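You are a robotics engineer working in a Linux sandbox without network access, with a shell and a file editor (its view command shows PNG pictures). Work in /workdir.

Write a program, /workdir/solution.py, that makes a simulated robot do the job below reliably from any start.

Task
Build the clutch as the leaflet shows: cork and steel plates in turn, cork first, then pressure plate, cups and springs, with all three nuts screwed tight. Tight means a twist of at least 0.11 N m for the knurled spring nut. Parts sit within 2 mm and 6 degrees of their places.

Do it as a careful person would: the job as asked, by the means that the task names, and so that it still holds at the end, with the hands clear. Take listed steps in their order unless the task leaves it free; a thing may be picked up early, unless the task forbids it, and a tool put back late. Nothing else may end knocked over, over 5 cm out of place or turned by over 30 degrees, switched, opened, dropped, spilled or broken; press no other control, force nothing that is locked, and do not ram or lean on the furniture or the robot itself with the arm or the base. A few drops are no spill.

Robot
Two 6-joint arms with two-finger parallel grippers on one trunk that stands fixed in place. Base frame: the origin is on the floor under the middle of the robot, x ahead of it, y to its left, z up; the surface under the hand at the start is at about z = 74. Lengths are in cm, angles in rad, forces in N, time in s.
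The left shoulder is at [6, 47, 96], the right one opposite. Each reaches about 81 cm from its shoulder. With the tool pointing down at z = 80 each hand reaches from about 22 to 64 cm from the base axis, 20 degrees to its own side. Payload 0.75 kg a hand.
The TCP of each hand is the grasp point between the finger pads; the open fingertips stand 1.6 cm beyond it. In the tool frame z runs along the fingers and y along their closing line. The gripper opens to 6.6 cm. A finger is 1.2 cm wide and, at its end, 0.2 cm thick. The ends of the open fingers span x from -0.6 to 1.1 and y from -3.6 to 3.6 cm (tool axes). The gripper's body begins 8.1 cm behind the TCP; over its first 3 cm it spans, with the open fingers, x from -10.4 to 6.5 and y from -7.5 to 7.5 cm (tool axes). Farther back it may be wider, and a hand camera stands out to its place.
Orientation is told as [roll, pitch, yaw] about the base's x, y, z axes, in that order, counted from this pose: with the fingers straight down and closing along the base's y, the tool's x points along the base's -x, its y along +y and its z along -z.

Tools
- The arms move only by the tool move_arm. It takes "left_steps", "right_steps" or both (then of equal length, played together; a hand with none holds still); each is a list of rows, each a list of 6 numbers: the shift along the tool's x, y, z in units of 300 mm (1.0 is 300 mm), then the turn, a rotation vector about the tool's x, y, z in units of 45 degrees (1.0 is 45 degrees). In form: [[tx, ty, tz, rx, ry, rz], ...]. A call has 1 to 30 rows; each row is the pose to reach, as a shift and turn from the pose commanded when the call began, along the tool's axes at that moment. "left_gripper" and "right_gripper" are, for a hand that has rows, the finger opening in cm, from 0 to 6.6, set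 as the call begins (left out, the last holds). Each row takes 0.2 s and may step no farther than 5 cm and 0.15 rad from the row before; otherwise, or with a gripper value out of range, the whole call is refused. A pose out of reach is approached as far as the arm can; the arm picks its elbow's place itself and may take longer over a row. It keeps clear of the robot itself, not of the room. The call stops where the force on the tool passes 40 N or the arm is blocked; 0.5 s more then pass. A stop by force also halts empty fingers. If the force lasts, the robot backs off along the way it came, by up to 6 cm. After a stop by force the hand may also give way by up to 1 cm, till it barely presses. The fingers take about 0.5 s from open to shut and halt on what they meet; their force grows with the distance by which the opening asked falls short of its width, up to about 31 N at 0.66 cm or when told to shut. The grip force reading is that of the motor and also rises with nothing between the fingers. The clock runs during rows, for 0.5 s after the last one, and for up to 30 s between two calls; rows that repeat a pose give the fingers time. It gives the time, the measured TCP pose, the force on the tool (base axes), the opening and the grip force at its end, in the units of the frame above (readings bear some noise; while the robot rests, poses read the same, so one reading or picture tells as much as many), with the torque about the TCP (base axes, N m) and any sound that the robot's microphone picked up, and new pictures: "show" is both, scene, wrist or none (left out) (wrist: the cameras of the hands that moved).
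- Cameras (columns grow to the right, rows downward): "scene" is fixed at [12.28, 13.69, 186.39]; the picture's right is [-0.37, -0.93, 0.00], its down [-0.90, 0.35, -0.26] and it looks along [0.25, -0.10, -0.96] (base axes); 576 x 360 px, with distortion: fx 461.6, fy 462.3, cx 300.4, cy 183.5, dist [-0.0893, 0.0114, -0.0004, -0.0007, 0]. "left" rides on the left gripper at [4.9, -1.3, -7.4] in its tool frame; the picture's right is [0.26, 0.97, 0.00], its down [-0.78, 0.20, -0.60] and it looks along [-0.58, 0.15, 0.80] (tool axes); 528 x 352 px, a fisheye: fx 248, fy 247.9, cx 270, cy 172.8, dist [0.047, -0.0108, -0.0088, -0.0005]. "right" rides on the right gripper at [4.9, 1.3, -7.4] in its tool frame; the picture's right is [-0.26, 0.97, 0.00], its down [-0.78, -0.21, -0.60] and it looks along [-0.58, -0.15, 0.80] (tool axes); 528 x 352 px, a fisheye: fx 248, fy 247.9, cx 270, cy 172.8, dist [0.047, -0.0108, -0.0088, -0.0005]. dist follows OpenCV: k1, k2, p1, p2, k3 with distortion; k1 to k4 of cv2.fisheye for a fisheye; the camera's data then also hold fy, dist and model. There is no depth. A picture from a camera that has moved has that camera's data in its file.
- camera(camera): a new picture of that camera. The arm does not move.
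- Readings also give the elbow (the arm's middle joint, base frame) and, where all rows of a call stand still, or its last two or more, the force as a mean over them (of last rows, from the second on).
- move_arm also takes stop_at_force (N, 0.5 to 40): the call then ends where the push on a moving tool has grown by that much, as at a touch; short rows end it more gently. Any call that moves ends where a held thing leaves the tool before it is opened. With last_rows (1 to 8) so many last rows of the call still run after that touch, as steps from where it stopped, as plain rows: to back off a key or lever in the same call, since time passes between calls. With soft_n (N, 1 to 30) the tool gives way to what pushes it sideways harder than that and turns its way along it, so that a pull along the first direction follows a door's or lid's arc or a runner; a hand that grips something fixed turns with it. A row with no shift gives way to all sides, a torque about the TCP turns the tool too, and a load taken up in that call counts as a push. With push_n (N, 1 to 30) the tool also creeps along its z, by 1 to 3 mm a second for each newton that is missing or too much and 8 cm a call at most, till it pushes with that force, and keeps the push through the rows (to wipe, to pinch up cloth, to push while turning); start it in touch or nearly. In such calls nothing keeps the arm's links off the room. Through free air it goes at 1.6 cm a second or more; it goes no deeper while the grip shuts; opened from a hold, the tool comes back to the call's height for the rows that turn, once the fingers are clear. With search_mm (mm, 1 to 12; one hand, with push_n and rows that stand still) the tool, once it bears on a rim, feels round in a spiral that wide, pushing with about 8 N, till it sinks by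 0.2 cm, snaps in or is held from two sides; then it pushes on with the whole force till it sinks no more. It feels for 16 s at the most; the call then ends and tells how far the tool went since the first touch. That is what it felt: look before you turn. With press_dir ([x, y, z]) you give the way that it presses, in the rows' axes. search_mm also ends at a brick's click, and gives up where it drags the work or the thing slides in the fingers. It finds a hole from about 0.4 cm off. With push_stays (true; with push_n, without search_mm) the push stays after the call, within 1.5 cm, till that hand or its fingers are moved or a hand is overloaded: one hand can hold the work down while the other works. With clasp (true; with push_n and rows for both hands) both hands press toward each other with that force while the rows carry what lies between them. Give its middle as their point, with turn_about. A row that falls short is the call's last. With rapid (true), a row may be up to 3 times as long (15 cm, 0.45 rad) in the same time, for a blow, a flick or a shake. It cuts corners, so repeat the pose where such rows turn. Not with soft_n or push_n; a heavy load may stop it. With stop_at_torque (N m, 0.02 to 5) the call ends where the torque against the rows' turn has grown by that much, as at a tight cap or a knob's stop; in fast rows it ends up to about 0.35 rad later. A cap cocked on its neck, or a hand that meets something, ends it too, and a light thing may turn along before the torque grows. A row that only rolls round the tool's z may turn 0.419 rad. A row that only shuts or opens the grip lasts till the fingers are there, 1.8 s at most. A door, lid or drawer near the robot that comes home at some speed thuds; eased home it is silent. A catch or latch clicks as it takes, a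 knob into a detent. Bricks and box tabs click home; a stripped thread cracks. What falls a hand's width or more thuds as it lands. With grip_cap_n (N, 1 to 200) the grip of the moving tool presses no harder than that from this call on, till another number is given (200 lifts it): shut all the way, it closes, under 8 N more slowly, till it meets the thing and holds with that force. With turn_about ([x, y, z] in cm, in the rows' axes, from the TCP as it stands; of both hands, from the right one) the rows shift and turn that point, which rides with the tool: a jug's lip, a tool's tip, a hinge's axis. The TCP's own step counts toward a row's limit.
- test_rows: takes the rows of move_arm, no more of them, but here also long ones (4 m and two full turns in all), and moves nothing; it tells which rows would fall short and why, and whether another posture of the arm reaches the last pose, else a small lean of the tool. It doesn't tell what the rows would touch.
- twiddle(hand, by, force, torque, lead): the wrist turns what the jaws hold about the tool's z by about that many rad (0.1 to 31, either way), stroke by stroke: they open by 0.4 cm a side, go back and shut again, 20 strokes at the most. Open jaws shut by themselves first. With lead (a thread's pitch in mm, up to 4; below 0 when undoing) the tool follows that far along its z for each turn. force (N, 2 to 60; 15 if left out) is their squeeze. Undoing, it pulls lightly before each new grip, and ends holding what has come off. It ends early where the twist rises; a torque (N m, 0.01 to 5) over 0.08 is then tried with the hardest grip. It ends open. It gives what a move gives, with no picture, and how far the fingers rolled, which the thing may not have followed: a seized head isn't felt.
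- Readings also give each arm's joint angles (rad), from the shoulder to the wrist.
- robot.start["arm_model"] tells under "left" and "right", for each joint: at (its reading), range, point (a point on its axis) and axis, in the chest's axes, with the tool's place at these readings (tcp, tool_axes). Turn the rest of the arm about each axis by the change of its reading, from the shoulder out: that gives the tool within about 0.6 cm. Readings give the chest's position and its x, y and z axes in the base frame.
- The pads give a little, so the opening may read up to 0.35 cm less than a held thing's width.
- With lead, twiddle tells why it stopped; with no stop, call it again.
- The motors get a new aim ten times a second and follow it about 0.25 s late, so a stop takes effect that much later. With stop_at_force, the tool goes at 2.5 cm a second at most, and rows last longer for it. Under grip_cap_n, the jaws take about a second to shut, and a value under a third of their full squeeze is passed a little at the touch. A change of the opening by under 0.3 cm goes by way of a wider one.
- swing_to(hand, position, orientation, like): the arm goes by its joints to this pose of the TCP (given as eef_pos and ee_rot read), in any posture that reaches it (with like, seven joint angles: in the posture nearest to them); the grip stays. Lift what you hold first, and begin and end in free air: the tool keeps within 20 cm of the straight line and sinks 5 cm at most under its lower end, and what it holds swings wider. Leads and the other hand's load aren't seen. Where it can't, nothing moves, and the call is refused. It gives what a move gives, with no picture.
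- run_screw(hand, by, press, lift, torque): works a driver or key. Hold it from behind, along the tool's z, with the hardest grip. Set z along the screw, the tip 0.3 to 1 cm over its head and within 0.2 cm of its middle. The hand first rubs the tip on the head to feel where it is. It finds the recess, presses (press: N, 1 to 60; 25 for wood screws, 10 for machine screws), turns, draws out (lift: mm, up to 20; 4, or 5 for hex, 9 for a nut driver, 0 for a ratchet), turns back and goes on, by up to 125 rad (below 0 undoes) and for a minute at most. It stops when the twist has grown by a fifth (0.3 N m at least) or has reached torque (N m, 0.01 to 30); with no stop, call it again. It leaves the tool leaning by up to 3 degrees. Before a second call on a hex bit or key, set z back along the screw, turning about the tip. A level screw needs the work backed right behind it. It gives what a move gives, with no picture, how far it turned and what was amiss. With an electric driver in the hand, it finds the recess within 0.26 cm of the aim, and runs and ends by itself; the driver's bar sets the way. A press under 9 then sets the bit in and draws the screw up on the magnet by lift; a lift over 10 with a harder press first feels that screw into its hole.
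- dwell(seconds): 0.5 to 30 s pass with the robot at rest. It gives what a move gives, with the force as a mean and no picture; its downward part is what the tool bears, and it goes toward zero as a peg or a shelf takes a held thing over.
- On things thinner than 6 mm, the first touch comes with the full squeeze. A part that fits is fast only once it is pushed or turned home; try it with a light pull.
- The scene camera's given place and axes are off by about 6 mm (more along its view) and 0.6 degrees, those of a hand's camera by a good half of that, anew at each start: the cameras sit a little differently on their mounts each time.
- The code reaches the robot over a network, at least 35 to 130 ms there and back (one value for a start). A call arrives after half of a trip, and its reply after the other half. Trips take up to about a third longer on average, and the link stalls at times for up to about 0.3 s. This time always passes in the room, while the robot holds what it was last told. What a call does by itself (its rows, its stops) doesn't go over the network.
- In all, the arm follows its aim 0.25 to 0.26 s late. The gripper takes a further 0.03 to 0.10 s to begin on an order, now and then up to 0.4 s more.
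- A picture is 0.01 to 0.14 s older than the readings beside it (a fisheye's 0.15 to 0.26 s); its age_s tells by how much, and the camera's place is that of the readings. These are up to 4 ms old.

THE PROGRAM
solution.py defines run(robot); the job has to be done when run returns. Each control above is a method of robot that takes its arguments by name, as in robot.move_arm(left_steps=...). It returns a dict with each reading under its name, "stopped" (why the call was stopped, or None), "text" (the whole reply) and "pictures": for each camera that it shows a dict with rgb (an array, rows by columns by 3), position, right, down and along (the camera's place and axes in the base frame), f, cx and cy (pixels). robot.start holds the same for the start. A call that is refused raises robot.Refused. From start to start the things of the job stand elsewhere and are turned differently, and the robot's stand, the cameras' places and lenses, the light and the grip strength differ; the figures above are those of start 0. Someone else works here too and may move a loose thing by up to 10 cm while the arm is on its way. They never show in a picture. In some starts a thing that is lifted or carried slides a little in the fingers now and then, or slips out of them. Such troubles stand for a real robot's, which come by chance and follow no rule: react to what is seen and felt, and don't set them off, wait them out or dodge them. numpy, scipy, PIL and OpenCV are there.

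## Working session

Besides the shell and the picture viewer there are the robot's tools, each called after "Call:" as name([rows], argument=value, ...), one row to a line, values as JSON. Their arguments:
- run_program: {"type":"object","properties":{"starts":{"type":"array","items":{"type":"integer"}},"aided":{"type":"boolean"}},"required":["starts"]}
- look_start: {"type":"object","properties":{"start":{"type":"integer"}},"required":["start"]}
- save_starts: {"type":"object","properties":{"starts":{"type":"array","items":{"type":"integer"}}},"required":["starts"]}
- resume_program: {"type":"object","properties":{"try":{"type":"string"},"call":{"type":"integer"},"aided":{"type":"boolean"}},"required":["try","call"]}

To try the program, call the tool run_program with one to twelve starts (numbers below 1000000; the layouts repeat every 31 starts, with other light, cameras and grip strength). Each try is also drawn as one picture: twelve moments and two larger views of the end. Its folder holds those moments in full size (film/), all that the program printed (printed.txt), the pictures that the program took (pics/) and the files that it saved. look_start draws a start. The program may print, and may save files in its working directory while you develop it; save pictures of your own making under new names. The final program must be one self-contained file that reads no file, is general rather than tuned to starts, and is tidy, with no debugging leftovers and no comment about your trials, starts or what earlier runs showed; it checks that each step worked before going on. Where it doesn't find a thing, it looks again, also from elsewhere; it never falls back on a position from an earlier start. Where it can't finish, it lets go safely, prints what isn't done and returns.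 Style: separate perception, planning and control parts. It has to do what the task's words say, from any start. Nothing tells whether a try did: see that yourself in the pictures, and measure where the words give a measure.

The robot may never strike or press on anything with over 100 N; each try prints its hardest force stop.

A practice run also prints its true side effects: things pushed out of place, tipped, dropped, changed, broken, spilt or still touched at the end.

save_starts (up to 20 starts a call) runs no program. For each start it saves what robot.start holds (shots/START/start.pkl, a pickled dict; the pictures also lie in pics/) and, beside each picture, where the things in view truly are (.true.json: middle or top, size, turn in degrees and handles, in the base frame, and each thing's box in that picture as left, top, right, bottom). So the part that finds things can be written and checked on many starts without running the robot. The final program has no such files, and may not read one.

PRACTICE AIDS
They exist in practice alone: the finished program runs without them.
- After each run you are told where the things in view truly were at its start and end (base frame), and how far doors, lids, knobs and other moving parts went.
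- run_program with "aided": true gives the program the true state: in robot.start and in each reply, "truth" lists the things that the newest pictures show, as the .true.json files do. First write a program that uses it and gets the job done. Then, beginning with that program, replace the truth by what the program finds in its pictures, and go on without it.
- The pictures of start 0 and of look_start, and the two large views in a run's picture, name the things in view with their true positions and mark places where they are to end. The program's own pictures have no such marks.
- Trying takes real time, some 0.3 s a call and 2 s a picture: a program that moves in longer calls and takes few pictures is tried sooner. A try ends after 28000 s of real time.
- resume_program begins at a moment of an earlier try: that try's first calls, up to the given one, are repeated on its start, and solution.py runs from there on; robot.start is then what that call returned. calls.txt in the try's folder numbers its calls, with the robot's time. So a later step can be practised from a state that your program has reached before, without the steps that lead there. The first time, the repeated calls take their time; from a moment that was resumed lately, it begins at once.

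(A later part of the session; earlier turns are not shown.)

Call:
run_program(starts=[100,101,102,103,104,105,106,107,108,109,110,111], aided=true)

```text
start 100: the program ran to its end; ended at 474 s after 176 calls; force stops 0; side effects: none; picture: runs/025_start100/film.png
truly, at the start (base frame, cm): clutch basket middle [52.8, 13.7, 78.3], turned 27.0 degrees; cork plate middle [51.7, 37.7, 76.5], turned -81.0 degrees; steel plate middle [51.7, -9.7, 76.4], turned -104.0 degrees; cork plate middle [65.3, 37.7, 76.5], turned -69.0 degrees; steel plate middle [51.7, -23.5, 76.4], turned -87.0 degrees; cork plate middle [51.7, 51.5, 76.5], turned -96.0 degrees; steel plate middle [65.3, -23.5, 76.4], turned -110.0 degrees; cork plate middle [65.3, 51.5, 76.5], turned -75.0 degrees; pressure plate middle [59.4, -14.1, 77.0], turned 107.0 degrees; spring cup middle [42.6, 40.9, 75.0], turned 68.0 degrees; clutch spring middle [70.7, 23.6, 75.5], turned -68.0 degrees; spring cup middle [66.0, 9.4, 75.0], turned 15.0 degrees; clutch spring middle [58.5, 25.9, 76.9], turned 177.0 degrees; spring cup middle [67.3, 23.8, 75.0], turned -161.0 degrees; knurled spring nut middle [43.4, -1.1, 74.7], turned 92.0 degrees; knurled spring nut middle [42.9, -13.8, 74.8], turned 172.0 degrees
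truly, at the end (base frame, cm): clutch basket middle [52.7, 13.7, 78.3], turned 27.0 degrees; cork plate middle [52.8, 13.7, 78.3], turned -153.0 degrees; cork plate middle [65.3, 37.7, 76.5], turned -69.0 degrees; steel plate middle [52.7, 13.8, 78.7], turned 87.0 degrees; cork plate middle [51.7, 51.5, 76.5], turned -96.0 degrees; steel plate middle [65.3, -23.5, 76.4], turned -110.0 degrees; cork plate middle [65.3, 51.5, 76.5], turned -75.0 degrees; pressure plate middle [57.2, -36.6, 74.8], turned 30.0 degrees; spring cup middle [42.6, 40.9, 75.0], turned 68.0 degrees; clutch spring middle [70.7, 23.6, 75.5], turned -68.0 degrees; spring cup middle [66.0, 9.4, 75.0], turned 15.0 degrees; clutch spring middle [58.5, 25.9, 76.9], turned 177.0 degrees; spring cup middle [67.3, 23.8, 75.0], turned -161.0 degrees; clutch spring middle [69.2, -8.7, 76.9], turned -91.0 degrees; knurled spring nut middle [43.4, -1.1, 74.7], turned 92.0 degrees; knurled spring nut middle [42.9, -13.8, 74.8], turned 172.0 degrees
Setback: the steel plate hangs over its place
The clutch is built, and all three nuts are tight.

start 101: the program ran to its end; ended at 836 s after 277 calls; force stops 0; side effects: none; picture: runs/025_start101/film.png
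truly, at the start (base frame, cm): clutch basket middle [52.8, 3.3, 78.3], turned -93.0 degrees; cork plate middle [42.5, 29.1, 76.5], turned -83.0 degrees; steel plate middle [40.8, -24.4, 76.4], turned -101.0 degrees; cork plate middle [56.1, 28.6, 76.5], turned -71.0 degrees; steel plate middle [41.6, -38.2, 76.4], turned -84.0 degrees; cork plate middle [43.1, 42.9, 76.5], turned -98.0 degrees; steel plate middle [55.2, -37.4, 76.4], turned -107.0 degrees; cork plate middle [56.7, 42.3, 76.5], turned -77.0 degrees; pressure plate middle [51.0, -27.3, 77.0], turned -146.0 degrees; spring cup middle [37.9, 11.6, 75.0], turned 147.0 degrees; clutch spring middle [46.7, 16.9, 76.9], turned 14.0 degrees; spring cup middle [31.9, 15.9, 75.0], turned 65.0 degrees; clutch spring middle [30.3, 29.0, 75.5], turned -152.0 degrees; spring cup middle [38.9, -2.3, 75.0], turned -88.0 degrees; clutch spring middle [42.1, 9.2, 75.5], turned 89.0 degrees; knurled spring nut middle [30.3, -9.3, 74.8], turned 27.0 degrees
truly, at the end (base frame, cm): clutch basket middle [52.8, 3.3, 78.3], turned -93.0 degrees; cork plate middle [42.5, 29.1, 76.5], turned -83.0 degrees; steel plate middle [52.8, 3.3, 78.5], turned -32.0 degrees; cork plate middle [56.7, 44.1, 76.5], turned 149.0 degrees; steel plate middle [41.6, -38.2, 76.4], turned -84.0 degrees; cork plate middle [43.1, 42.9, 76.5], turned -98.0 degrees; steel plate middle [52.8, 3.3, 78.7], turned -93.0 degrees; cork plate middle [52.8, 3.3, 78.3], turned -152.0 degrees; pressure plate middle [51.0, -27.3, 77.0], turned -146.0 degrees; spring cup middle [37.9, 11.6, 75.0], turned 147.0 degrees; clutch spring middle [46.7, 16.9, 76.9], turned 14.0 degrees; spring cup middle [31.9, 15.9, 75.0], turned 65.0 degrees; clutch spring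 middle [30.3, 29.0, 75.5], turned -152.0 degrees; spring cup middle [38.9, -2.3, 75.0], turned -88.0 degrees; clutch spring middle [42.1, 9.2, 75.5], turned 89.0 degrees; knurled spring nut middle [30.3, -9.3, 74.8], turned 27.0 degrees
Setback: the steel plate hangs over its place
Setback: the fingers missed the steel plate
Setback: the steel plate hangs over its place
Setback: the fingers missed the steel plate
Setback: the steel plate hangs over its place
Setback: the fingers missed the steel plate
Setback: the steel plate does not fit in as it is held
Setback: the fingers missed the steel plate
Setback: a part slipped out of the fingers
Setback: the basket is not where it was
The clutch is built, and all three nuts are tight.

start 102: the program ran to its end; ended at 393 s after 140 calls; force stops 0; side effects: none; picture: runs/025_start102/film.png
truly, at the start (base frame, cm): clutch basket middle [51.2, 24.5, 78.3], turned -91.0 degrees; cork plate middle [43.7, 49.2, 76.5], turned -79.0 degrees; steel plate middle [39.0, -1.1, 76.4], turned -101.0 degrees; cork plate middle [57.3, 49.6, 76.5], turned -67.0 degrees; steel plate middle [39.8, -14.8, 76.4], turned -82.0 degrees; cork plate middle [43.3, 63.0, 76.5], turned -94.0 degrees; steel plate middle [53.4, -14.1, 76.4], turned -107.0 degrees; cork plate middle [56.9, 63.4, 76.5], turned -73.0 degrees; pressure plate middle [44.4, -6.8, 77.2], turned 169.0 degrees; spring cup middle [38.9, 32.4, 75.0], turned 25.0 degrees; clutch spring middle [31.2, 53.2, 75.5], turned 113.0 degrees; spring cup middle [31.9, 57.0, 75.0], turned 77.0 degrees; clutch spring middle [61.0, 16.9, 75.5], turned 21.0 degrees; spring cup middle [31.3, 31.4, 75.0], turned 114.0 degrees; clutch spring middle [43.4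, 13.7, 74.6], turned -177.0 degrees; knurled spring nut middle [39.3, 8.1, 76.2], turned 175.0 degrees
truly, at the end (base frame, cm): clutch basket middle [51.2, 24.5, 78.3], turned -91.0 degrees; cork plate middle [51.2, 24.5, 78.3], turned 29.0 degrees; cork plate middle [57.3, 49.6, 76.5], turned -67.0 degrees; steel plate middle [39.8, -14.8, 76.4], turned -82.0 degrees; cork plate middle [43.3, 63.0, 76.5], turned -94.0 degrees; steel plate middle [51.2, 24.5, 78.7], turned 29.0 degrees; cork plate middle [56.9, 63.4, 76.5], turned -73.0 degrees; pressure plate middle [52.1, -27.4, 74.8], turned 153.0 degrees; spring cup middle [38.9, 32.4, 75.0], turned 25.0 degrees; clutch spring middle [31.2, 53.2, 75.5], turned 113.0 degrees; spring cup middle [31.9, 57.0, 75.0], turned 77.0 degrees; clutch spring middle [61.0, 16.9, 75.5], turned 21.0 degrees; spring cup middle [31.3, 31.4, 75.0], turned 114.0 degrees; clutch spring middle [43.4, 13.7, 74.6], turned -177.0 degrees; knurled spring nut middle [39.3, 8.1, 76.2], turned 175.0 degrees; knurled spring nut middle [38.1, 12.6, 74.8], turned 89.0 degrees
Setback: the cork plate hangs over its place
The clutch is built, and all three nuts are tight.

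start 103: the program ran to its end; ended at 626 s after 210 calls; force stops 0; side effects: none; picture: runs/025_start103/film.png
truly, at the start (base frame, cm): clutch basket middle [47.6, -10.2, 78.3], turned -91.0 degrees; cork plate middle [36.9, 17.9, 76.5], turned -82.0 degrees; steel plate middle [36.7, -34.7, 76.4], turned -104.0 degrees; cork plate middle [50.5, 17.6, 76.5], turned -70.0 degrees; steel plate middle [36.7, -48.5, 76.4], turned -87.0 degrees; cork plate middle [37.2, 31.7, 76.5], turned -97.0 degrees; steel plate middle [50.3, -48.5, 76.4], turned -110.0 degrees; cork plate middle [50.8, 31.4, 76.5], turned -76.0 degrees; pressure plate middle [50.8, -38.1, 77.0], turned 33.0 degrees; spring cup middle [29.5, -3.7, 75.0], turned 155.0 degrees; clutch spring middle [28.2, -15.3, 75.5], turned 45.0 degrees; spring cup middle [25.8, 0.4, 75.0], turned -157.0 degrees; clutch spring middle [60.7, 17.5, 75.5], turned 87.0 degrees; spring cup middle [33.3, -2.7, 75.0], turned 98.0 degrees; clutch spring middle [39.0, -20.8, 75.5], turned 81.0 degrees; knurled spring nut middle [32.0, -17.5, 74.8], turned -25.0 degrees
truly, at the end (base frame, cm): clutch basket middle [47.6, -10.1, 78.3], turned -91.0 degrees; cork plate middle [47.6, -10.1, 78.3], turned 149.0 degrees; steel plate middle [36.7, -34.7, 76.4], turned -104.0 degrees; cork plate middle [50.5, 17.6, 76.5], turned -70.0 degrees; steel plate middle [47.6, -10.1, 78.5], turned -151.0 degrees; cork plate middle [37.2, 31.7, 76.5], turned -97.0 degrees; steel plate middle [47.6, -10.1, 78.7], turned -91.0 degrees; cork plate middle [50.8, 31.4, 76.5], turned -76.0 degrees; pressure plate middle [50.8, -38.1, 77.0], turned 33.0 degrees; spring cup middle [29.5, -3.7, 75.0],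 turned 155.0 degrees; clutch spring middle [28.2, -15.3, 75.5], turned 45.0 degrees; spring cup middle [25.8, 0.4, 75.0], turned -157.0 degrees; clutch spring middle [60.7, 17.5, 75.5], turned 87.0 degrees; spring cup middle [33.3, -2.7, 75.0], turned 98.0 degrees; clutch spring middle [39.0, -20.8, 75.5], turned 81.0 degrees; knurled spring nut middle [32.0, -17.5, 74.8], turned -25.0 degrees
Setback: a part slipped out of the fingers
Setback: the steel plate hangs over its place
Setback: the fingers missed the steel plate
Setback: the steel plate hangs over its place
The clutch is built, and all three nuts are tight.

start 104: the program ran to its end; ended at 677 s after 208 calls; force stops 0; side effects: none; picture: runs/025_start104/film.png
truly, at the start (base frame, cm): clutch basket middle [46.8, 19.3, 78.3], turned -89.0 degrees; cork plate middle [38.1, 42.2, 76.5], turned -83.0 degrees; steel plate middle [36.5, -7.6, 76.4], turned -99.0 degrees; cork plate middle [51.7, 41.8, 76.5], turned -71.0 degrees; steel plate middle [37.6, -21.4, 76.4], turned -81.0 degrees; cork plate middle [38.5, 56.0, 76.5], turned -98.0 degrees; steel plate middle [51.2, -20.3, 76.4], turned -105.0 degrees; cork plate middle [52.1, 55.6, 76.5], turned -77.0 degrees; pressure plate middle [36.1, -8.2, 77.3], turned -129.0 degrees; spring cup middle [57.9, 31.2, 76.4], turned -151.0 degrees; clutch spring middle [28.6, 31.2, 75.5], turned -101.0 degrees; spring cup middle [35.0, 12.4, 75.0], turned 104.0 degrees; clutch spring middle [58.5, 16.6, 75.5], turned -128.0 degrees; spring cup middle [62.1, 43.9, 75.0], turned 12.0 degrees; clutch spring middle [31.5, 17.5, 75.5], turned -71.0 degrees; knurled spring nut middle [29.2, 24.5, 74.8], turned 99.0 degrees
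truly, at the end (base frame, cm): clutch basket middle [46.8, 19.3, 78.3], turned -89.0 degrees; cork plate middle [38.1, 42.2, 76.5], turned -83.0 degrees; steel plate middle [46.8, 19.3, 78.5], turned 91.0 degrees; cork plate middle [51.7, 41.8, 76.5], turned -71.0 degrees; steel plate middle [37.8, -21.2, 76.4], turned -87.0 degrees; cork plate middle [46.8, 19.2, 78.3], turned -150.0 degrees; steel plate middle [51.2, -22.1, 76.4], turned -107.0 degrees; cork plate middle [52.1, 55.6, 76.5], turned -77.0 degrees; pressure plate middle [50.9, -33.4, 74.8], turned 155.0 degrees; spring cup middle [57.9, 31.2, 76.4], turned -151.0 degrees; clutch spring middle [28.6, 31.2, 75.5], turned -101.0 degrees; spring cup middle [35.0, 12.4, 75.0], turned 104.0 degrees; clutch spring middle [58.5, 16.6, 75.5], turned -128.0 degrees; spring cup middle [62.1, 43.9, 75.0], turned 12.0 degrees; clutch spring middle [31.5, 17.5, 75.5], turned -71.0 degrees; knurled spring nut middle [29.2, 24.5, 74.8], turned 99.0 degrees
Setback: the fingers missed the steel plate
Setback: the fingers missed the steel plate
Setback: the fingers missed the steel plate
Setback: a part slipped out of the fingers
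Setback: the fingers missed the steel plate
Setback: the fingers missed the steel plate
Setback: the fingers missed the steel plate
Setback: the fingers missed the steel plate
Setback: the fingers missed the steel plate
Setback: the fingers missed the steel plate
Setback: the fingers missed the steel plate
Cannot go on: the fingers missed the steel plate
Not put in: steel plate, steel plate

start 105: the program ran to its end; ended at 477 s after 183 calls; force stops 0; side effects: none; picture: runs/025_start105/film.png
truly, at the start (base frame, cm): clutch basket middle [47.3, 18.4, 78.3], turned -99.0 degrees; cork plate middle [36.7, 42.7, 76.5], turned -81.0 degrees; steel plate middle [37.3, -7.6, 76.4], turned -105.0 degrees; cork plate middle [50.3, 42.7, 76.5], turned -69.0 degrees; steel plate middle [36.9, -21.4, 76.4], turned -88.0 degrees; cork plate middle [36.7, 56.5, 76.5], turned -96.0 degrees; steel plate middle [50.5, -21.7, 76.4], turned -111.0 degrees; cork plate middle [50.3, 56.5, 76.5], turned -75.0 degrees; pressure plate middle [44.4, -8.0, 77.2], turned 49.0 degrees; spring cup middle [34.2, 26.4, 75.0], turned 150.0 degrees; clutch spring middle [54.4, 65.6, 75.5], turned -149.0 degrees; spring cup middle [35.6, 15.6, 75.0], turned -161.0 degrees; clutch spring middle [31.7, 19.8, 75.5], turned -15.0 degrees; spring cup middle [60.3, 45.9, 75.0], turned 101.0 degrees; clutch spring middle [32.8, 2.7, 76.9], turned 90.0 degrees; knurled spring nut middle [27.7, -0.3, 74.8], turned -109.0 degrees
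truly, at the end (base frame, cm): clutch basket middle [47.3, 18.4, 78.3], turned -99.0 degrees; cork plate middle [47.3, 18.4, 78.3], turned -159.0 degrees; cork plate middle [50.3, 42.7, 76.5], turned -69.0 degrees; cork plate middle [36.7, 56.5, 76.5], turned -96.0 degrees; steel plate middle [47.3, 18.3, 78.8], turned -99.0 degrees; cork plate middle [50.3, 56.5, 76.5], turned -75.0 degrees; pressure plate middle [48.4, -34.9, 74.8], turned 29.0 degrees; spring cup middle [34.2, 26.4, 75.0], turned 150.0 degrees; spring cup middle [35.6, 15.6, 75.0], turned -161.0 degrees; clutch spring middle [31.7, 19.8, 75.5], turned -15.0 degrees; clutch spring middle [32.8, 2.7, 76.9], turned 90.0 degrees; knurled spring nut middle [27.7, -0.3, 74.8], turned -109.0 degrees; knurled spring nut middle [55.6, -11.9, 76.2], turned -114.0 degrees; knurled spring nut middle [52.0, 3.9, 76.2], turned -168.0 degrees; clutch parts board middle [43.5, 46.5, 75.1], turned -90.0 degrees; folded blue t-shirt middle [45.9, -58.4, 76.9], turned -89.0 degrees
The clutch is built, and all three nuts are tight.

start 106: the program ran to its end; ended at 397 s after 157 calls; force stops 0; side effects: none; picture: runs/025_start106/film.png
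truly, at the start (base frame, cm): clutch basket middle [42.3, 9.2, 78.3], turned -89.0 degrees; cork plate middle [36.1, 35.8, 76.5], turned -75.0 degrees; steel plate middle [36.6, -14.6, 76.4], turned -105.0 degrees; cork plate middle [49.6, 37.1, 76.5], turned -63.0 degrees; steel plate middle [36.7, -28.5, 76.4], turned -85.0 degrees; cork plate middle [34.7, 49.5, 76.5], turned -90.0 degrees; steel plate middle [50.3, -28.5, 76.4], turned -110.0 degrees; cork plate middle [48.3, 50.8, 76.5], turned -69.0 degrees; pressure plate middle [41.1, -18.0, 77.2], turned 69.0 degrees; spring cup middle [27.3, 2.9, 75.0], turned -21.0 degrees; clutch spring middle [53.1, 4.2, 75.5], turned -119.0 degrees; spring cup middle [56.9, 11.5, 75.0], turned -180.0 degrees; clutch spring middle [28.8, 19.7, 75.5], turned -31.0 degrees; spring cup middle [52.4, 11.3, 75.0], turned -72.0 degrees; clutch spring middle [57.9, -14.3, 75.5], turned 154.0 degrees; knurled spring nut middle [56.3, -10.8, 76.2], turned -172.0 degrees
truly, at the end (base frame, cm): clutch basket middle [42.3, 9.2, 78.3], turned -89.0 degrees; cork plate middle [36.1, 35.8, 76.5], turned -75.0 degrees; steel plate middle [42.3, 9.2, 78.5], turned 150.0 degrees; cork plate middle [42.3, 9.2, 78.3], turned -29.0 degrees; steel plate middle [42.3, 9.2, 78.8], turned -29.0 degrees; cork plate middle [34.7, 49.5, 76.5], turned -90.0 degrees; steel plate middle [42.3, 9.2, 78.7], turned 31.0 degrees; cork plate middle [48.3, 50.8, 76.5], turned -69.0 degrees; pressure plate middle [48.5, -41.6, 74.8], turned 30.0 degrees; spring cup middle [27.3, 2.9, 75.0], turned -21.0 degrees; clutch spring middle [53.1, 4.2, 75.5], turned -119.0 degrees; spring cup middle [56.9, 11.5, 75.0], turned -180.0 degrees; clutch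 spring middle [28.8, 19.7, 75.5], turned -31.0 degrees; spring cup middle [52.4, 11.3, 75.0], turned -72.0 degrees; clutch spring middle [57.9, -14.3, 75.5], turned 154.0 degrees; knurled spring nut middle [56.3, -10.8, 76.2], turned -172.0 degrees
Setback: a part slipped out of the fingers
The clutch is built, and all three nuts are tight.

start 107: the program ran to its end; ended at 428 s after 162 calls; force stops 0; side effects: none; picture: runs/025_start107/film.png
truly, at the start (base frame, cm): clutch basket middle [58.6, 13.5, 78.3], turned -91.0 degrees; cork plate middle [45.7, 42.7, 76.5], turned -82.0 degrees; steel plate middle [46.7, -9.7, 76.4], turned -104.0 degrees; cork plate middle [59.3, 42.5, 76.5], turned -70.0 degrees; steel plate middle [46.7, -23.5, 76.4], turned -85.0 degrees; cork plate middle [45.9, 56.5, 76.5], turned -97.0 degrees; steel plate middle [60.3, -23.5, 76.7], turned -110.0 degrees; cork plate middle [59.5, 56.3, 76.5], turned -76.0 degrees; pressure plate middle [63.1, -18.9, 77.0], turned 0.0 degrees; spring cup middle [39.7, 19.7, 75.0], turned -128.0 degrees; clutch spring middle [39.7, 13.5, 75.5], turned -136.0 degrees; spring cup middle [35.6, 32.5, 75.0], turned 48.0 degrees; clutch spring middle [43.4, 11.2, 75.5], turned 112.0 degrees; spring cup middle [42.2, 6.8, 75.0], turned -38.0 degrees; clutch spring middle [56.2, -3.4, 76.9], turned -146.0 degrees; knurled spring nut middle [46.7, 19.9, 74.8], turned 11.0 degrees
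truly, at the end (base frame, cm): clutch basket middle [58.5, 13.5, 78.3], turned -91.0 degrees; cork plate middle [45.7, 42.7, 76.5], turned -82.0 degrees; steel plate middle [58.6, 13.5, 78.5], turned -91.0 degrees; cork plate middle [59.3, 42.5, 76.5], turned -70.0 degrees; steel plate middle [58.5, 13.5, 78.7], turned 28.0 degrees; cork plate middle [58.6, 13.5, 78.3], turned 149.0 degrees; steel plate middle [58.5, 13.5, 78.8], turned -91.0 degrees; cork plate middle [59.5, 56.3, 76.5], turned -76.0 degrees; pressure plate middle [67.7, -16.2, 76.3], turned -29.0 degrees; spring cup middle [39.7, 19.7, 75.0], turned -128.0 degrees; clutch spring middle [39.7, 13.5, 75.5], turned -136.0 degrees; spring cup middle [35.6, 32.5, 75.0], turned 48.0 degrees; clutch spring middle [43.4, 11.2, 75.5], turned 112.0 degrees; spring cup middle [42.2, 6.8, 75.0], turned -38.0 degrees; clutch spring middle [56.2, -3.4, 76.9], turned -146.0 degrees; knurled spring nut middle [50.2, -31.7, 74.8], turned 2.0 degrees
The clutch is built, and all three nuts are tight.

start 108: the program ran to its end; ended at 338 s after 148 calls; force stops 0; side effects: none; picture: runs/025_start108/film.png
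truly, at the start (base frame, cm): clutch basket middle [44.4, 4.0, 78.3], turned 18.0 degrees; cork plate middle [36.7, 27.7, 76.5], turned -81.0 degrees; steel plate middle [35.8, -21.2, 76.4], turned -106.0 degrees; cork plate middle [50.3, 27.7, 76.5], turned -69.0 degrees; steel plate middle [35.3, -35.0, 76.4], turned -89.0 degrees; cork plate middle [36.7, 41.5, 76.5], turned -96.0 degrees; steel plate middle [48.9, -35.4, 76.4], turned -112.0 degrees; cork plate middle [50.3, 41.5, 76.5], turned -75.0 degrees; pressure plate middle [48.6, -27.1, 77.2], turned 108.0 degrees; spring cup middle [27.5, 35.8, 75.0], turned -14.0 degrees; clutch spring middle [31.9, 6.4, 75.5], turned 54.0 degrees; spring cup middle [59.9, 40.7, 75.0], turned 120.0 degrees; clutch spring middle [61.6, 32.9, 75.5], turned -176.0 degrees; spring cup middle [31.4, 12.0, 75.0], turned -167.0 degrees; clutch spring middle [58.7, -24.0, 75.5], turned -144.0 degrees; knurled spring nut middle [33.5, -8.6, 76.2], turned -119.0 degrees
truly, at the end (base frame, cm): clutch basket middle [44.4, 4.0, 78.3], turned 18.0 degrees; cork plate middle [36.7, 27.7, 76.5], turned -81.0 degrees; cork plate middle [50.3, 27.7, 76.5], turned -69.0 degrees; steel plate middle [44.4, 4.0, 78.8], turned 19.0 degrees; cork plate middle [44.4, 4.0, 78.3], turned -162.0 degrees; steel plate middle [44.4, 4.0, 78.5], turned -161.0 degrees; cork plate middle [50.3, 41.5, 76.5], turned -75.0 degrees; pressure plate middle [34.6, -48.1, 74.8], turned 28.0 degrees; spring cup middle [27.5, 35.8, 75.0], turned -14.0 degrees; clutch spring middle [31.9, 6.4, 75.5], turned 54.0 degrees; spring cup middle [59.9, 40.7, 75.0], turned 120.0 degrees; clutch spring middle [61.6, 32.9, 75.5], turned -176.0 degrees; spring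 cup middle [31.4, 12.0, 75.0], turned -167.0 degrees; clutch spring middle [58.7, -24.0, 75.5], turned -144.0 degrees; knurled spring nut middle [33.5, -8.6, 76.2], turned -119.0 degrees; knurled spring nut middle [54.5, -18.1, 76.2], turned 176.0 degrees
Setback: a part slipped out of the fingers
The clutch is built, and all three nuts are tight.

start 109: the program ran to its end; ended at 438 s after 169 calls; force stops 0; side effects: none; picture: runs/025_start109/film.png
truly, at the start (base frame, cm): clutch basket middle [51.5, 14.0, 78.3], turned -90.0 degrees; cork plate middle [41.7, 37.7, 76.5], turned -81.0 degrees; steel plate middle [39.7, -13.0, 76.4], turned -97.0 degrees; cork plate middle [55.3, 37.7, 76.5], turned -69.0 degrees; steel plate middle [41.5, -26.7, 76.4], turned -80.0 degrees; cork plate middle [41.7, 51.5, 76.5], turned -96.0 degrees; steel plate middle [55.0, -25.0, 76.4], turned -103.0 degrees; cork plate middle [55.3, 51.5, 76.5], turned -75.0 degrees; pressure plate middle [55.1, -14.5, 77.0], turned 44.0 degrees; spring cup middle [32.3, 53.9, 75.0], turned -56.0 degrees; clutch spring middle [63.7, 6.5, 75.5], turned -176.0 degrees; spring cup middle [56.3, 25.5, 76.4], turned -159.0 degrees; clutch spring middle [37.9, 7.4, 75.5], turned 126.0 degrees; spring cup middle [40.1, 22.5, 75.0], turned -156.0 degrees; clutch spring middle [41.2, 18.9, 75.5], turned 148.0 degrees; knurled spring nut middle [37.2, 13.5, 74.8], turned -166.0 degrees
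truly, at the end (base frame, cm): clutch basket middle [51.5, 14.0, 78.3], turned -90.0 degrees; cork plate middle [51.4, 14.0, 78.3], turned -150.0 degrees; steel plate middle [51.4, 14.0, 78.5], turned -91.0 degrees; cork plate middle [55.3, 37.7, 76.5], turned -69.0 degrees; steel plate middle [51.5, 14.0, 78.8], turned 29.0 degrees; cork plate middle [41.7, 51.5, 76.5], turned -96.0 degrees; steel plate middle [51.4, 14.0, 78.7], turned -151.0 degrees; cork plate middle [55.3, 51.5, 76.5], turned -75.0 degrees; pressure plate middle [55.1, -14.5, 77.0], turned 44.0 degrees; clutch spring middle [63.7, 6.5, 75.5], turned -176.0 degrees; spring cup middle [56.3, 25.5, 76.4], turned -159.0 degrees; clutch spring middle [37.9, 7.4, 75.5], turned 126.0 degrees; spring cup middle [40.1, 22.5, 75.0], turned -156.0 degrees; clutch spring middle [41.2, 18.9, 75.5], turned 148.0 degrees; knurled spring nut middle [37.2, 13.5, 74.8], turned -166.0 degrees; knurled spring nut middle [47.7, 1.7, 74.8], turned -126.0 degrees
Setback: a part slipped out of the fingers
The clutch is built, and all three nuts are tight.

start 110: the program ran to its end; ended at 2878 s after 791 calls; force stops 2, the hardest at 45 N; side effects: cl press on the floor; picture: runs/025_start110/film.png
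truly, at the start (base frame, cm): clutch basket middle [55.4, -0.6, 78.3], turned -94.0 degrees; cork plate middle [46.7, 22.7, 76.5], turned -81.0 degrees; steel plate middle [47.2, -26.3, 76.4], turned -102.0 degrees; cork plate middle [60.3, 22.7, 76.5], turned -69.0 degrees; steel plate middle [47.7, -40.1, 76.4], turned -83.0 degrees; cork plate middle [46.7, 36.5, 76.5], turned -96.0 degrees; steel plate middle [61.3, -39.6, 76.4], turned -108.0 degrees; cork plate middle [60.3, 36.5, 76.5], turned -75.0 degrees; pressure plate middle [60.8, -40.8, 77.3], turned -72.0 degrees; spring cup middle [43.1, 7.4, 74.9], turned -174.0 degrees; clutch spring middle [41.4, -4.6, 75.5], turned 7.0 degrees; spring cup middle [66.6, 8.6, 75.0], turned 34.0 degrees; clutch spring middle [69.1, 35.6, 75.5], turned 174.0 degrees; spring cup middle [36.0, 23.9, 75.0], turned -142.0 degrees; clutch spring middle [42.1, -0.4, 75.5], turned -147.0 degrees; knurled spring nut middle [38.0, -28.3, 74.8], turned 102.0 degrees
truly, at the end (base frame, cm): clutch basket middle [54.5, 0.2, 78.3], turned -101.0 degrees; cork plate middle [54.8, 0.0, 80.9], turned -44.0 degrees; steel plate middle [47.4, -26.2, 76.4], turned -102.0 degrees; cork plate middle [60.3, 22.7, 76.5], turned -69.0 degrees; steel plate middle [47.7, -40.1, 76.4], turned -83.0 degrees; cork plate middle [46.7, 36.5, 76.5], turned -96.0 degrees; steel plate middle [61.4, -39.6, 76.4], turned -108.0 degrees; cork plate middle [54.5, 0.2, 78.3], turned -161.0 degrees; pressure plate middle [27.6, -19.4, 0.8], turned -87.0 degrees; spring cup middle [43.1, 7.4, 74.9], turned -174.0 degrees; clutch spring middle [41.4, -4.6, 75.5], turned 7.0 degrees; spring cup middle [66.6, 8.6, 75.0], turned 34.0 degrees; clutch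 spring middle [69.1, 35.6, 75.5], turned 174.0 degrees; spring cup middle [36.0, 23.9, 75.0], turned -142.0 degrees; clutch spring middle [42.1, -0.4, 75.5], turned -147.0 degrees; knurled spring nut middle [38.0, -28.3, 74.8], turned 102.0 degrees
Setback: a part slipped out of the fingers
Setback: stopped in row 5 (right hand): the force on the tool passed its limit at 45 N (the readings are from after the stop); the commanded pose is now the measured one
Setback: the pressure plate is not where it was
Setback: stopped in row 3 (left hand): the force on the tool passed its limit at 40 N (the readings are from after the stop); the commanded pose is now the measured one
Setback: the steel plate hangs over its place
Setback: the steel plate is not where it was
Setback: the steel plate hangs over its place
Setback: the steel plate is not where it was
Setback: the steel plate hangs over its place
Setback: the steel plate is not where it was
Setback: the steel plate hangs over its place
Setback: the steel plate is not where it was
Cannot go on: the steel plate is not where it was
Not put in: steel plate, steel plate, steel plate

start 111: the program ran to its end; ended at 428 s after 162 calls; force stops 0; side effects: none; picture: runs/025_start111/film.png
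truly, at the start (base frame, cm): clutch basket middle [51.5, 24.0, 78.3], turned -90.0 degrees; cork plate middle [43.5, 49.1, 76.5], turned -79.0 degrees; steel plate middle [40.0, -1.0, 76.4], turned -106.0 degrees; cork plate middle [57.1, 49.7, 76.5], turned -67.0 degrees; steel plate middle [39.4, -14.8, 76.4], turned -88.0 degrees; cork plate middle [43.0, 62.9, 76.5], turned -94.0 degrees; steel plate middle [53.0, -15.4, 76.4], turned -113.0 degrees; cork plate middle [56.6, 63.5, 76.5], turned -73.0 degrees; pressure plate middle [45.7, -5.2, 77.1], turned 160.0 degrees; spring cup middle [31.2, 38.4, 75.0], turned 101.0 degrees; clutch spring middle [30.5, 28.0, 75.5], turned -106.0 degrees; spring cup middle [61.9, 32.8, 75.0], turned -104.0 degrees; clutch spring middle [36.5, 25.6, 75.5], turned -28.0 degrees; spring cup middle [32.0, 43.8, 75.0], turned 175.0 degrees; clutch spring middle [63.7, -15.1, 75.5], turned -124.0 degrees; knurled spring nut middle [38.1, 31.2, 74.8], turned 137.0 degrees
truly, at the end (base frame, cm): clutch basket middle [51.5, 24.0, 78.3], turned -90.0 degrees; cork plate middle [43.5, 49.1, 76.5], turned -79.0 degrees; steel plate middle [51.5, 24.1, 78.5], turned 90.0 degrees; cork plate middle [57.1, 49.7, 76.5], turned -67.0 degrees; cork plate middle [43.0, 62.9, 76.5], turned -94.0 degrees; steel plate middle [51.4, 24.0, 78.8], turned 30.0 degrees; cork plate middle [51.5, 24.1, 78.3], turned -150.0 degrees; pressure plate middle [50.5, -28.4, 74.8], turned 28.0 degrees; spring cup middle [31.2, 38.4, 75.0], turned 101.0 degrees; clutch spring middle [30.5, 28.0, 75.5], turned -106.0 degrees; spring cup middle [61.9, 32.8, 75.0], turned -104.0 degrees; clutch spring middle [36.5, 25.6, 75.5], turned -28.0 degrees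; spring cup middle [32.0, 43.8, 75.0], turned 175.0 degrees; clutch spring middle [63.7, -15.1, 75.5], turned -124.0 degrees; knurled spring nut middle [38.1, 31.2, 74.8], turned 137.0 degrees; knurled spring nut middle [61.8, 19.6, 74.8], turned -39.0 degrees
The clutch is built, and all three nuts are tight.
```

```bash
cd /workdir; for s in 100 101 102 103 104 105 106 107 108 109 111; do echo "== $s"; grep -E "LAID steel|hooked|SPOILED|eased|SETBACK" runs/025_start$s/notes.txt | cut -c1-92 | sed 's/steel plate//; s/want.*//' | head -32; done | head -150
```

```text
== 100
[109] SPOILED
[112] LAID  hang 2.78 [0.88 0.06 6.86] yaw -29.6 lean 8.2 
[113] LAID  hang 2.77 [0.88 0.   6.85] yaw -29.7 lean 8.3 
[113] SETBACK the  hangs over its place
[129] hooked [ 0.11 -0.05 -0.1  -0.  ] [-0.86  0.51  0.  ]
[131] LAID  hang 1.73 [0.01 0.01 5.64] yaw 30.3 lean 10.7 
[132] LAID  hang 1.70 [-0.    0.01  5.62] yaw 30.5 lean 10.6 
[138] eased twist -0 [ 0.24 -0.23  0.42  0.  ]
[140] LAID  hang -0.08 [-0.07  0.02  4.58] yaw 29.9 lean 0.6 
[173] hooked [ 0.12 -0.09  0.13  0.  ] [-0.83  0.56  0.  ]
[175] LAID  hang -0.05 [-0.04  0.07  4.82] yaw 30.2 lean 0.4 
== 101
[63] SPOILED
[66] LAID  hang 1.44 [0.08 0.04 6.04] yaw 40.1 lean 1.3 
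[67] LAID  hang 1.41 [0.08 0.03 6.03] yaw 100.0 lean 1.1 
[73] eased twist -10 [0.1  0.06 0.29 0.02]
[75] LAID  hang 1.78 [-0.2  -0.16  6.15] yaw 104.9 lean 4.5 
[82] eased twist -15 [ 0.87  0.55 -0.03  0.  ]
[84] LAID  hang 1.68 [ 0.27 -0.03  6.06] yaw 100.3 lean 4.3 
[84] SETBACK the  hangs over its place
[94] SETBACK the fingers missed the 
[111] LAID  hang 3.05 [ 0.19 -0.35  6.66] yaw 101.8 lean 14.7 
[116] eased twist -12 [-1.4   0.38  0.41 -0.  ]
[118] LAID  hang 1.77 [ 0.14 -0.23  6.13] yaw 100.7 lean 4.5 
[123] eased twist -11 [-0.92  0.75  0.53  0.  ]
[125] LAID  hang 2.50 [-0.21  0.27  6.35] yaw 97.7 lean 11.4 
[125] SETBACK the  hangs over its place
[135] SETBACK the fingers missed the 
[147] LAID  hang 1.77 [-0.01  0.16  6.13] yaw 36.0 lean 4.5 
[152] eased twist -6 [ 0.41 -0.86  0.33 -0.  ]
[154] LAID  hang 1.60 [ 0.06 -0.27  6.05] yaw 91.6 lean 3.3 
[159] eased twist -2 [-0.88 -0.13  0.77  0.  ]
[161] LAID  hang 1.88 [-0.14 -0.05  5.68] yaw 90.0 lean 12.1 
[161] SETBACK the  hangs over its place
[175] SETBACK the fingers missed the 
[181] LAID  hang 1.79 [-0.04 -0.05  5.57] yaw 29.5 lean 12.3 
[188] eased twist 0 [-0.26  0.22  0.1  -0.  ]
[190] LAID  hang -0.12 [ 0.06 -0.04  4.53] yaw 30.9 lean 0.6 
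[204] SETBACK the  does not fit in as it is held
[225] SETBACK the fingers missed the 
[238] SETBACK a part slipped out of the fingers
[250] SETBACK the basket is not where it was
[274] hooked [ 0.09 -0.02  0.01  0.  ] [-0.84  0.54  0.  ]
[276] LAID  hang -0.13 [ 0.01 -0.07  4.71] yaw 30.6 lean 0.8 
== 102
[49] SPOILED
[53] SETBACK the cork plate hangs over its place
[104] hooked [ 0.02  0.05 -0.09  0.  ] [-0.03 -1.    0.  ]
[106] LAID  hang 0.16 [ 0.11 -0.09  4.8 ] yaw 30.3 lean 0.7 
[137] hooked [-0.09  0.04 -0.11 -0.01] [ 0.86 -0.51  0.  ]
[139] LAID  hang -0.07 [ 0.12 -0.01  4.75] yaw 29.9 lean 1.0 
== 103
[79] SETBACK a part slipped out of the fingers
[94] SPOILED
[97] LAID  hang 1.80 [-0.28  0.03  6.03] yaw 113.3 lean 6.4 
[98] LAID  hang 1.53 [-0.25  0.03  5.94] yaw 113.0 lean 3.9 
[105] eased twist -23 [ 1.96 -0.75  0.31  0.  ]
[107] LAID  hang 2.46 [ 0.37 -0.02  6.28] yaw 113.7 lean 12.0 
[113] eased twist -24 [-2.43 -0.09  0.69  0.  ]
[115] LAID  hang 1.66 [ 0.22 -0.04  6.12] yaw 109.4 lean 3.2 
[115] SETBACK the  hangs over its place
[125] SETBACK the fingers missed the 
[135] LAID  hang 3.21 [ 0.07 -0.47  7.4 ] yaw 65.2 lean 6.8 
[142] eased twist 25 [1.62 1.09 0.48 0.  ]
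[144] LAID  hang 1.77 [0.25 0.02 6.13] yaw 108.5 lean 4.6 
[150] eased twist -19 [-1.96 -0.77  0.65  0.01]
[152] LAID  hang 2.25 [-0.28 -0.02  6.33] yaw 110.8 lean 8.4 
[152] SETBACK the  hangs over its place
[170] hooked [ 0.06  0.01 -0.08  0.  ] [0.03 1.   0.  ]
[172] LAID  hang 1.68 [-0.01 -0.03  5.58] yaw 29.8 lean 10.8 
[173] LAID  hang 1.50 [0.01 0.01 5.37] yaw 30.1 lean 11.2 
[179] eased twist -0 [-0.17 -0.68  0.34  0.01]
[181] LAID  hang -0.08 [ 0.01 -0.07  4.55] yaw 31.4 lean 1.0 
[205] hooked [-0.15 -0.08  0.24 -0.  ] [0.88 0.48 0.  ]
[209] LAID  hang 0.28 [-0.08  0.01  4.88] yaw 28.3 lean 4.0 
== 104
[95] hooked [-0.04  0.18 -0.3  -0.  ] [-0. -1.  0.]
[97] LAID  hang 0.17 [ 0.04 -0.07  4.77] yaw 30.7 lean 1.3 
[106] SETBACK the fingers missed the 
[116] SETBACK the fingers missed the 
[128] SETBACK the fingers missed the 
[139] SETBACK a part slipped out of the fingers
[150] SETBACK the fingers missed the 
[161] SETBACK the fingers missed the 
[170] SETBACK the fingers missed the 
[180] SETBACK the fingers missed the 
[189] SETBACK the fingers missed the 
[198] SETBACK the fingers missed the 
[207] SETBACK the fingers missed the 
== 105
[91] hooked [-0.02  0.08  0.11 -0.  ] [-0.16 -0.99  0.  ]
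[93] LAID  hang 0.02 [ 0.04 -0.11  4.65] yaw 30.2 lean 1.0 
[129] hooked [ 0.16  0.02 -0.05 -0.  ] [-0.93 -0.36  0.  ]
[131] LAID  hang -0.11 [ 0.01 -0.1   4.78] yaw 30.3 lean 0.1 
[163] hooked [ 0.09  0.05 -0.15 -0.  ] [-0.92 -0.39  0.  ]
[165] LAID  hang 1.24 [-0.01 -0.02  5.7 ] yaw 30.0 lean 8.6 
[166] LAID  hang 1.23 [0.01 0.02 5.71] yaw 30.1 lean 8.4 
[172] eased twist -0 [ 0.27 -0.41  0.27 -0.  ]
[174] LAID  hang 0.41 [ 0.11 -0.06  5.2 ] yaw 31.9 lean 4.2 
[180] eased twist -2 [0.26 0.01 0.4  0.  ]
[182] LAID  hang -0.09 [-0.01 -0.03  5.  ] yaw 30.2 lean 0.2 
== 106
[79] SETBACK a part slipped out of the fingers
[97] hooked [ 0.06 -0.06  0.03  0.  ] [-0.88  0.47  0.  ]
[99] LAID  hang 1.43 [ 0.02 -0.04  5.43] yaw 30.2 lean 9.4 
[100] LAID  hang 1.42 [ 0.03 -0.03  5.43] yaw 30.5 lean 9.2 
[107] eased twist -1 [ 0.12 -0.11  0.2  -0.  ]
[109] LAID  hang 1.01 [ 0.09 -0.11  5.5 ] yaw 29.8 lean 2.9 
[114] eased twist 0 [-0.24  0.28  0.69 -0.  ]
[116] LAID  hang 0.34 [-0.07 -0.02  4.95] yaw 27.6 lean 1.2 
[136] hooked [ 0.12 -0.02 -0.02  0.  ] [-0.88  0.47  0.  ]
[138] LAID  hang -0.15 [ 0.02 -0.12  4.71] yaw 30.6 lean 0.5 
[154] hooked [-0.01 -0.12 -0.32  0.  ] [-0.88  0.48  0.  ]
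[156] LAID  hang -0.17 [ 0.07 -0.09  4.89] yaw 30.8 lean 0.6 
== 107
[71] hooked [ 0.12 -0.09 -0.03 -0.  ] [-0.89 -0.47  0.  ]
[73] LAID  hang 1.67 [-0.08 -0.05  5.53] yaw 29.9 lean 11.3 
[74] LAID  hang 1.69 [-0.04 -0.06  5.53] yaw 30.2 lean 11.6 
[80] eased twist -0 [-0.27  0.17  0.3  -0.01]
[82] LAID  hang 1.68 [ 0.01 -0.07  5.53] yaw 30.2 lean 11.5 
[90] eased twist -0 [-0.6   0.27 -0.07 -0.  ]
[92] LAID  hang -0.05 [-0.08 -0.04  4.64] yaw 30.5 lean 0.2 
[124] hooked [ 0.12  0.    0.17 -0.  ] [-0.88 -0.48  0.  ]
[130] LAID  hang -0.10 [-0.01 -0.09  4.78] yaw 30.1 lean 0.2 
[159] hooked [ 0.14  0.01  0.05 -0.  ] [-0.87 -0.49  0.  ]
[161] LAID  hang -0.13 [-0.01 -0.12  4.94] yaw 30.1 lean 0.4 
== 108
[91] hooked [ 0.05 -0.08 -0.14 -0.  ] [-0.75  0.66  0.  ]
[93] LAID  hang 0.33 [-0.08 -0.04  4.74] yaw 30.0 lean 3.8 
[109] hooked [ 0.1  -0.07  0.15  0.  ] [-0.74  0.67  0.  ]
[111] LAID  hang 0.24 [-0.04 -0.05  4.83] yaw 30.1 lean 4.1 
[121] SETBACK a part slipped out of the fingers
[145] hooked [ 0.03  0.04  0.19 -0.  ] [ 0.74 -0.68  0.  ]
[147] LAID  hang 0.20 [-0.08 -0.05  4.99] yaw 29.9 lean 4.3 
== 109
[74] SETBACK a part slipped out of the fingers
[92] hooked [ 0.1  -0.   -0.22 -0.01] [-0.86 -0.5   0.  ]
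[94] LAID  hang -0.07 [-0.05 -0.12  4.61] yaw 29.9 lean 0.4 
[128] hooked [ 0.1   0.01 -0.13 -0.  ] [-0.9  -0.44  0.  ]
[130] LAID  hang -0.09 [-0.05 -0.08  4.8 ] yaw 29.5 lean 0.2 
[166] hooked [ 0.13  0.04  0.06 -0.  ] [-0.87 -0.48  0.  ]
[168] LAID  hang -0.11 [-0.04 -0.07  4.97] yaw 29.3 lean 0.2 
== 111
[87] hooked [ 0.    0.13 -0.08 -0.  ] [-0.01 -1.    0.  ]
[89] LAID  hang 0.19 [-0.01 -0.01  4.76] yaw 30.2 lean 1.8 
[122] hooked [ 0.02  0.15 -0.02  0.  ] [ 0.02 -1.    0.  ]
[124] LAID  hang 0.01 [ 0.06 -0.08  4.83] yaw 30.1 lean 1.1 
[159] hooked [-0.05  0.12 -0.02  0.  ] [ 0. -1.  0.]
[161] LAID  hang -0.11 [ 0.06 -0.09  4.95] yaw 29.6 lean 0.5 
```

```bash
cd /workdir; grep -v -E "edge|seat fit|there|suspect|identify" runs/025_start104/notes.txt | sed -n 18,75p | cut -c1-190
```

```text
[54]   basket 0.50 234 [46.97 18.63 74.02] yaw -90.1 lean 0.5 ('TRUE', [46.8, 19.3, 78.3], -89.0, 0)
[54]   in basket [-0.02 -0.02  7.51] yaw -59.9 lean 0.7
[54] lined [ 0.02 -0.02  0.07 -0.  ]
[56] lowered [ 0.06 -0.01  0.01  0.01]
[57] opened 2.30 from 1.72
[58]   basket 0.57 409 [46.93 18.65 74.  ] yaw -90.2 lean 0.6 ('TRUE', [46.8, 19.3, 78.3], -89.0, 0)
[58]    redness 0.36
[58] LAID cork plate hang -0.00 [ 0.02 -0.06  4.45] yaw -0.4 lean 0.6 want [0.  0.  4.5] yaw 0.0 lean 0.0 ('TRUE', [46.8, 19.2, 78.3], -150.0, 0) ('TRUE', [46.8, 19.3, 78.3], -89.0, 0)
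[58] SEAT steel plate sim 196 real 307
[58] ASIDE pressure plate 0.01 right
[60] sight pressure plate [36.08 -8.8  76.82] yaw -39.4 lean 0.5 0.74 137 [ 0.   -0.38  0.21] ('TRUE', [36.1, -8.2, 77.3], -129.0, 0)
[61] sight pressure plate [36.06 -8.82 76.88] yaw -39.4 lean 0.6 0.68 128 [-0.02 -0.02  0.07] ('TRUE', [36.1, -8.2, 77.3], -129.0, 0)
[67] gap 1.17 of 1.2 [ 0.08 -0.09  0.16 -0.  ]
[68] held [ 0.09 -0.2   0.01 -0.4   0.61 -0.14] 0.77 107 gap 1.17 [36.01 -9.09 81.32] yaw 80.8 lean 0.6 ('TRUE', [36.1, -8.5, 81.7], -129.0, 1)
[69] held [-0.    0.   -0.   -0.09 -0.07  0.  ] 0.78 107 gap 1.17 [ 50.23 -33.74  78.92] yaw 4.4 lean 0.3 ('TRUE', [50.9, -33.1, 79.1], 155.0, 0)
[75] put miss [-0.1   0.   -0.12  0.  ]
[76] opened 1.71 from 1.18
[77] sight pressure plate [ 50.25 -33.99  74.59] yaw 4.2 lean 0.3 0.82 137 [0.07 0.09 0.21] ('TRUE', [50.9, -33.4, 74.8], 155.0, 0)
[79] MOVE steel plate 1.15 left -15 True [36.63 -7.88 76.41] yaw -9.9 lean 0.0
[81] sight steel plate [36.22 -8.13 76.53] yaw -10.2 lean 0.4 0.75 213 [-0.4  -0.25  0.11] ('TRUE', [36.5, -7.6, 76.4], -99.0, 0)
[82] sight steel plate [36.23 -8.15 76.55] yaw -10.1 lean 0.4 0.74 215 [ 0.   -0.02  0.02] ('TRUE', [36.5, -7.6, 76.4], -99.0, 0)
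[85] gap 1.25 of 1.3450000000000002 [-0.01 -0.02 -0.04  0.  ]
[86] held [ 0.06 -0.01  0.01 -0.5  -0.52 -0.72] 0.66 169 gap 1.25 [36.27 -8.06 81.1 ] yaw 50.7 lean 0.4 ('TRUE', [36.5, -7.6, 80.9], -98.0, 0)
[88] held [ 0.   -0.01  0.04  0.13  0.15 -0.18] 0.62 170 gap 1.25 [47.07 18.8  86.81] yaw -119.9 lean 7.1 ('TRUE', [46.9, 19.4, 86.7], 91.0, 7)
[88]   basket 0.48 224 [46.94 18.72 73.9 ] yaw -89.9 lean 1.1 ('TRUE', [46.8, 19.3, 78.3], -89.0, 0)
[88]   in basket [ 0.16  0.05 12.92] yaw -30.0 lean 6.0
[90] held [-0.   -0.   -0.01 -0.    0.24 -0.07] 0.68 170 gap 1.25 [46.95 18.98 83.9 ] yaw -119.5 lean 7.5 ('TRUE', [46.8, 19.6, 83.8], 91.0, 8)
[90]   basket 0.45 195 [46.95 18.65 73.92] yaw -90.2 lean 0.5 ('TRUE', [46.8, 19.3, 78.3], -89.0, 0)
[90]   in basket [-0.25  0.02  9.98] yaw -29.4 lean 7.1
[91] lined [-0.02 -0.    0.19  0.01]
[92] held [-0.    0.   -0.    0.12  0.04 -0.01] 0.62 170 gap 1.25 [46.85 18.82 81.87] yaw -120.2 lean 8.5 ('TRUE', [46.7, 19.4, 81.8], 91.0, 9)
[92]   basket 0.45 238 [46.88 18.73 73.89] yaw -90.0 lean 0.4 ('TRUE', [46.8, 19.3, 78.3], -89.0, 0)
[92]   in basket [-0.03 -0.04  7.98] yaw -30.3 lean 8.0
[92] lined [0.05 0.06 0.1  0.01]
[94] lowered [-0.05 -0.02 -0.13 -0.  ]
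[95] hooked [-0.04  0.18 -0.3  -0.  ] [-0. -1.  0.]
[96] opened 2.07 from 1.25
[97]   basket 0.48 368 [46.97 18.65 74.13] yaw -90.0 lean 0.2 ('TRUE', [46.8, 19.3, 78.3], -89.0, 0)
[97]    redness 0.05
[97] LAID steel plate hang 0.17 [ 0.04 -0.07  4.77] yaw 30.7 lean 1.3 want [0.  0.  4.7] yaw 30.0 lean 0.0 ('TRUE', [46.8, 19.3, 78.5], 91.0, 0) ('TRUE', [46.8, 19.3, 78.3], -89.0, 0)
[97] SEAT steel plate sim 291 real 477
[97] MOVE steel plate 3.02 right 0 False [ 37.55 -21.71  76.53] yaw 9.1 lean 0.9
[99] sight steel plate [ 37.07 -22.06  76.59] yaw 9.0 lean 0.3 0.65 233 [-0.47 -0.35  0.07] ('TRUE', [37.6, -21.4, 76.4], -81.0, 0)
[100] sight steel plate [ 37.03 -22.12  76.55] yaw 9.1 lean 0.2 0.62 219 [-0.04 -0.06 -0.04] ('TRUE', [37.6, -21.4, 76.4], -81.0, 0)
[105] gap 0.01 of 1.3450000000000002 [-0.05 -0.03 -0.09  0.  ]
[106] SETBACK the fingers missed the steel plate
[108] MOVE steel plate 3.04 right 0 False [ 51.15 -20.69  76.49] yaw -15.5 lean 4.3
[109] sight steel plate [ 51.04 -20.84  76.47] yaw -15.8 lean 0.2 0.72 227 [-0.11 -0.15 -0.02] ('TRUE', [51.2, -20.3, 76.4], -105.0, 0)
[110] sight steel plate [ 51.04 -20.94  76.54] yaw -16.0 lean 0.3 0.66 222 [ 0.   -0.1   0.07] ('TRUE', [51.2, -20.3, 76.4], -105.0, 0)
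[115] gap 0.0 of 1.3450000000000002 [ 0.13 -0.   -0.09  0.  ]
[116] SETBACK the fingers missed the steel plate
[118] MOVE steel plate 3.19 right 0 False [ 50.92 -20.82  76.69] yaw -16.6 lean 2.3
[119] sight steel plate [ 50.64 -20.56  76.49] yaw -15.9 lean 0.7 0.79 233 [-0.28  0.26 -0.19] ('TRUE', [51.2, -20.3, 76.4], -105.0, 0)
[120] sight steel plate [ 50.57 -20.59  76.52] yaw -15.7 lean 0.5 0.78 219 [-0.07 -0.03  0.02] ('TRUE', [51.2, -20.3, 76.4], -105.0, 0)
[127] gap 0.02 of 1.3450000000000002 [0.18 0.15 0.12 0.  ]
[128] SETBACK the fingers missed the steel plate
[130] MOVE steel plate 3.27 right 0 False [ 37.34 -21.91  76.74] yaw 8.8 lean 2.0
[131] sight steel plate [ 37.35 -22.12  76.6 ] yaw 8.9 lean 0.7 0.76 232 [ 0.02 -0.2  -0.14] ('TRUE', [37.6, -21.4, 76.4], -81.0, 0)
```

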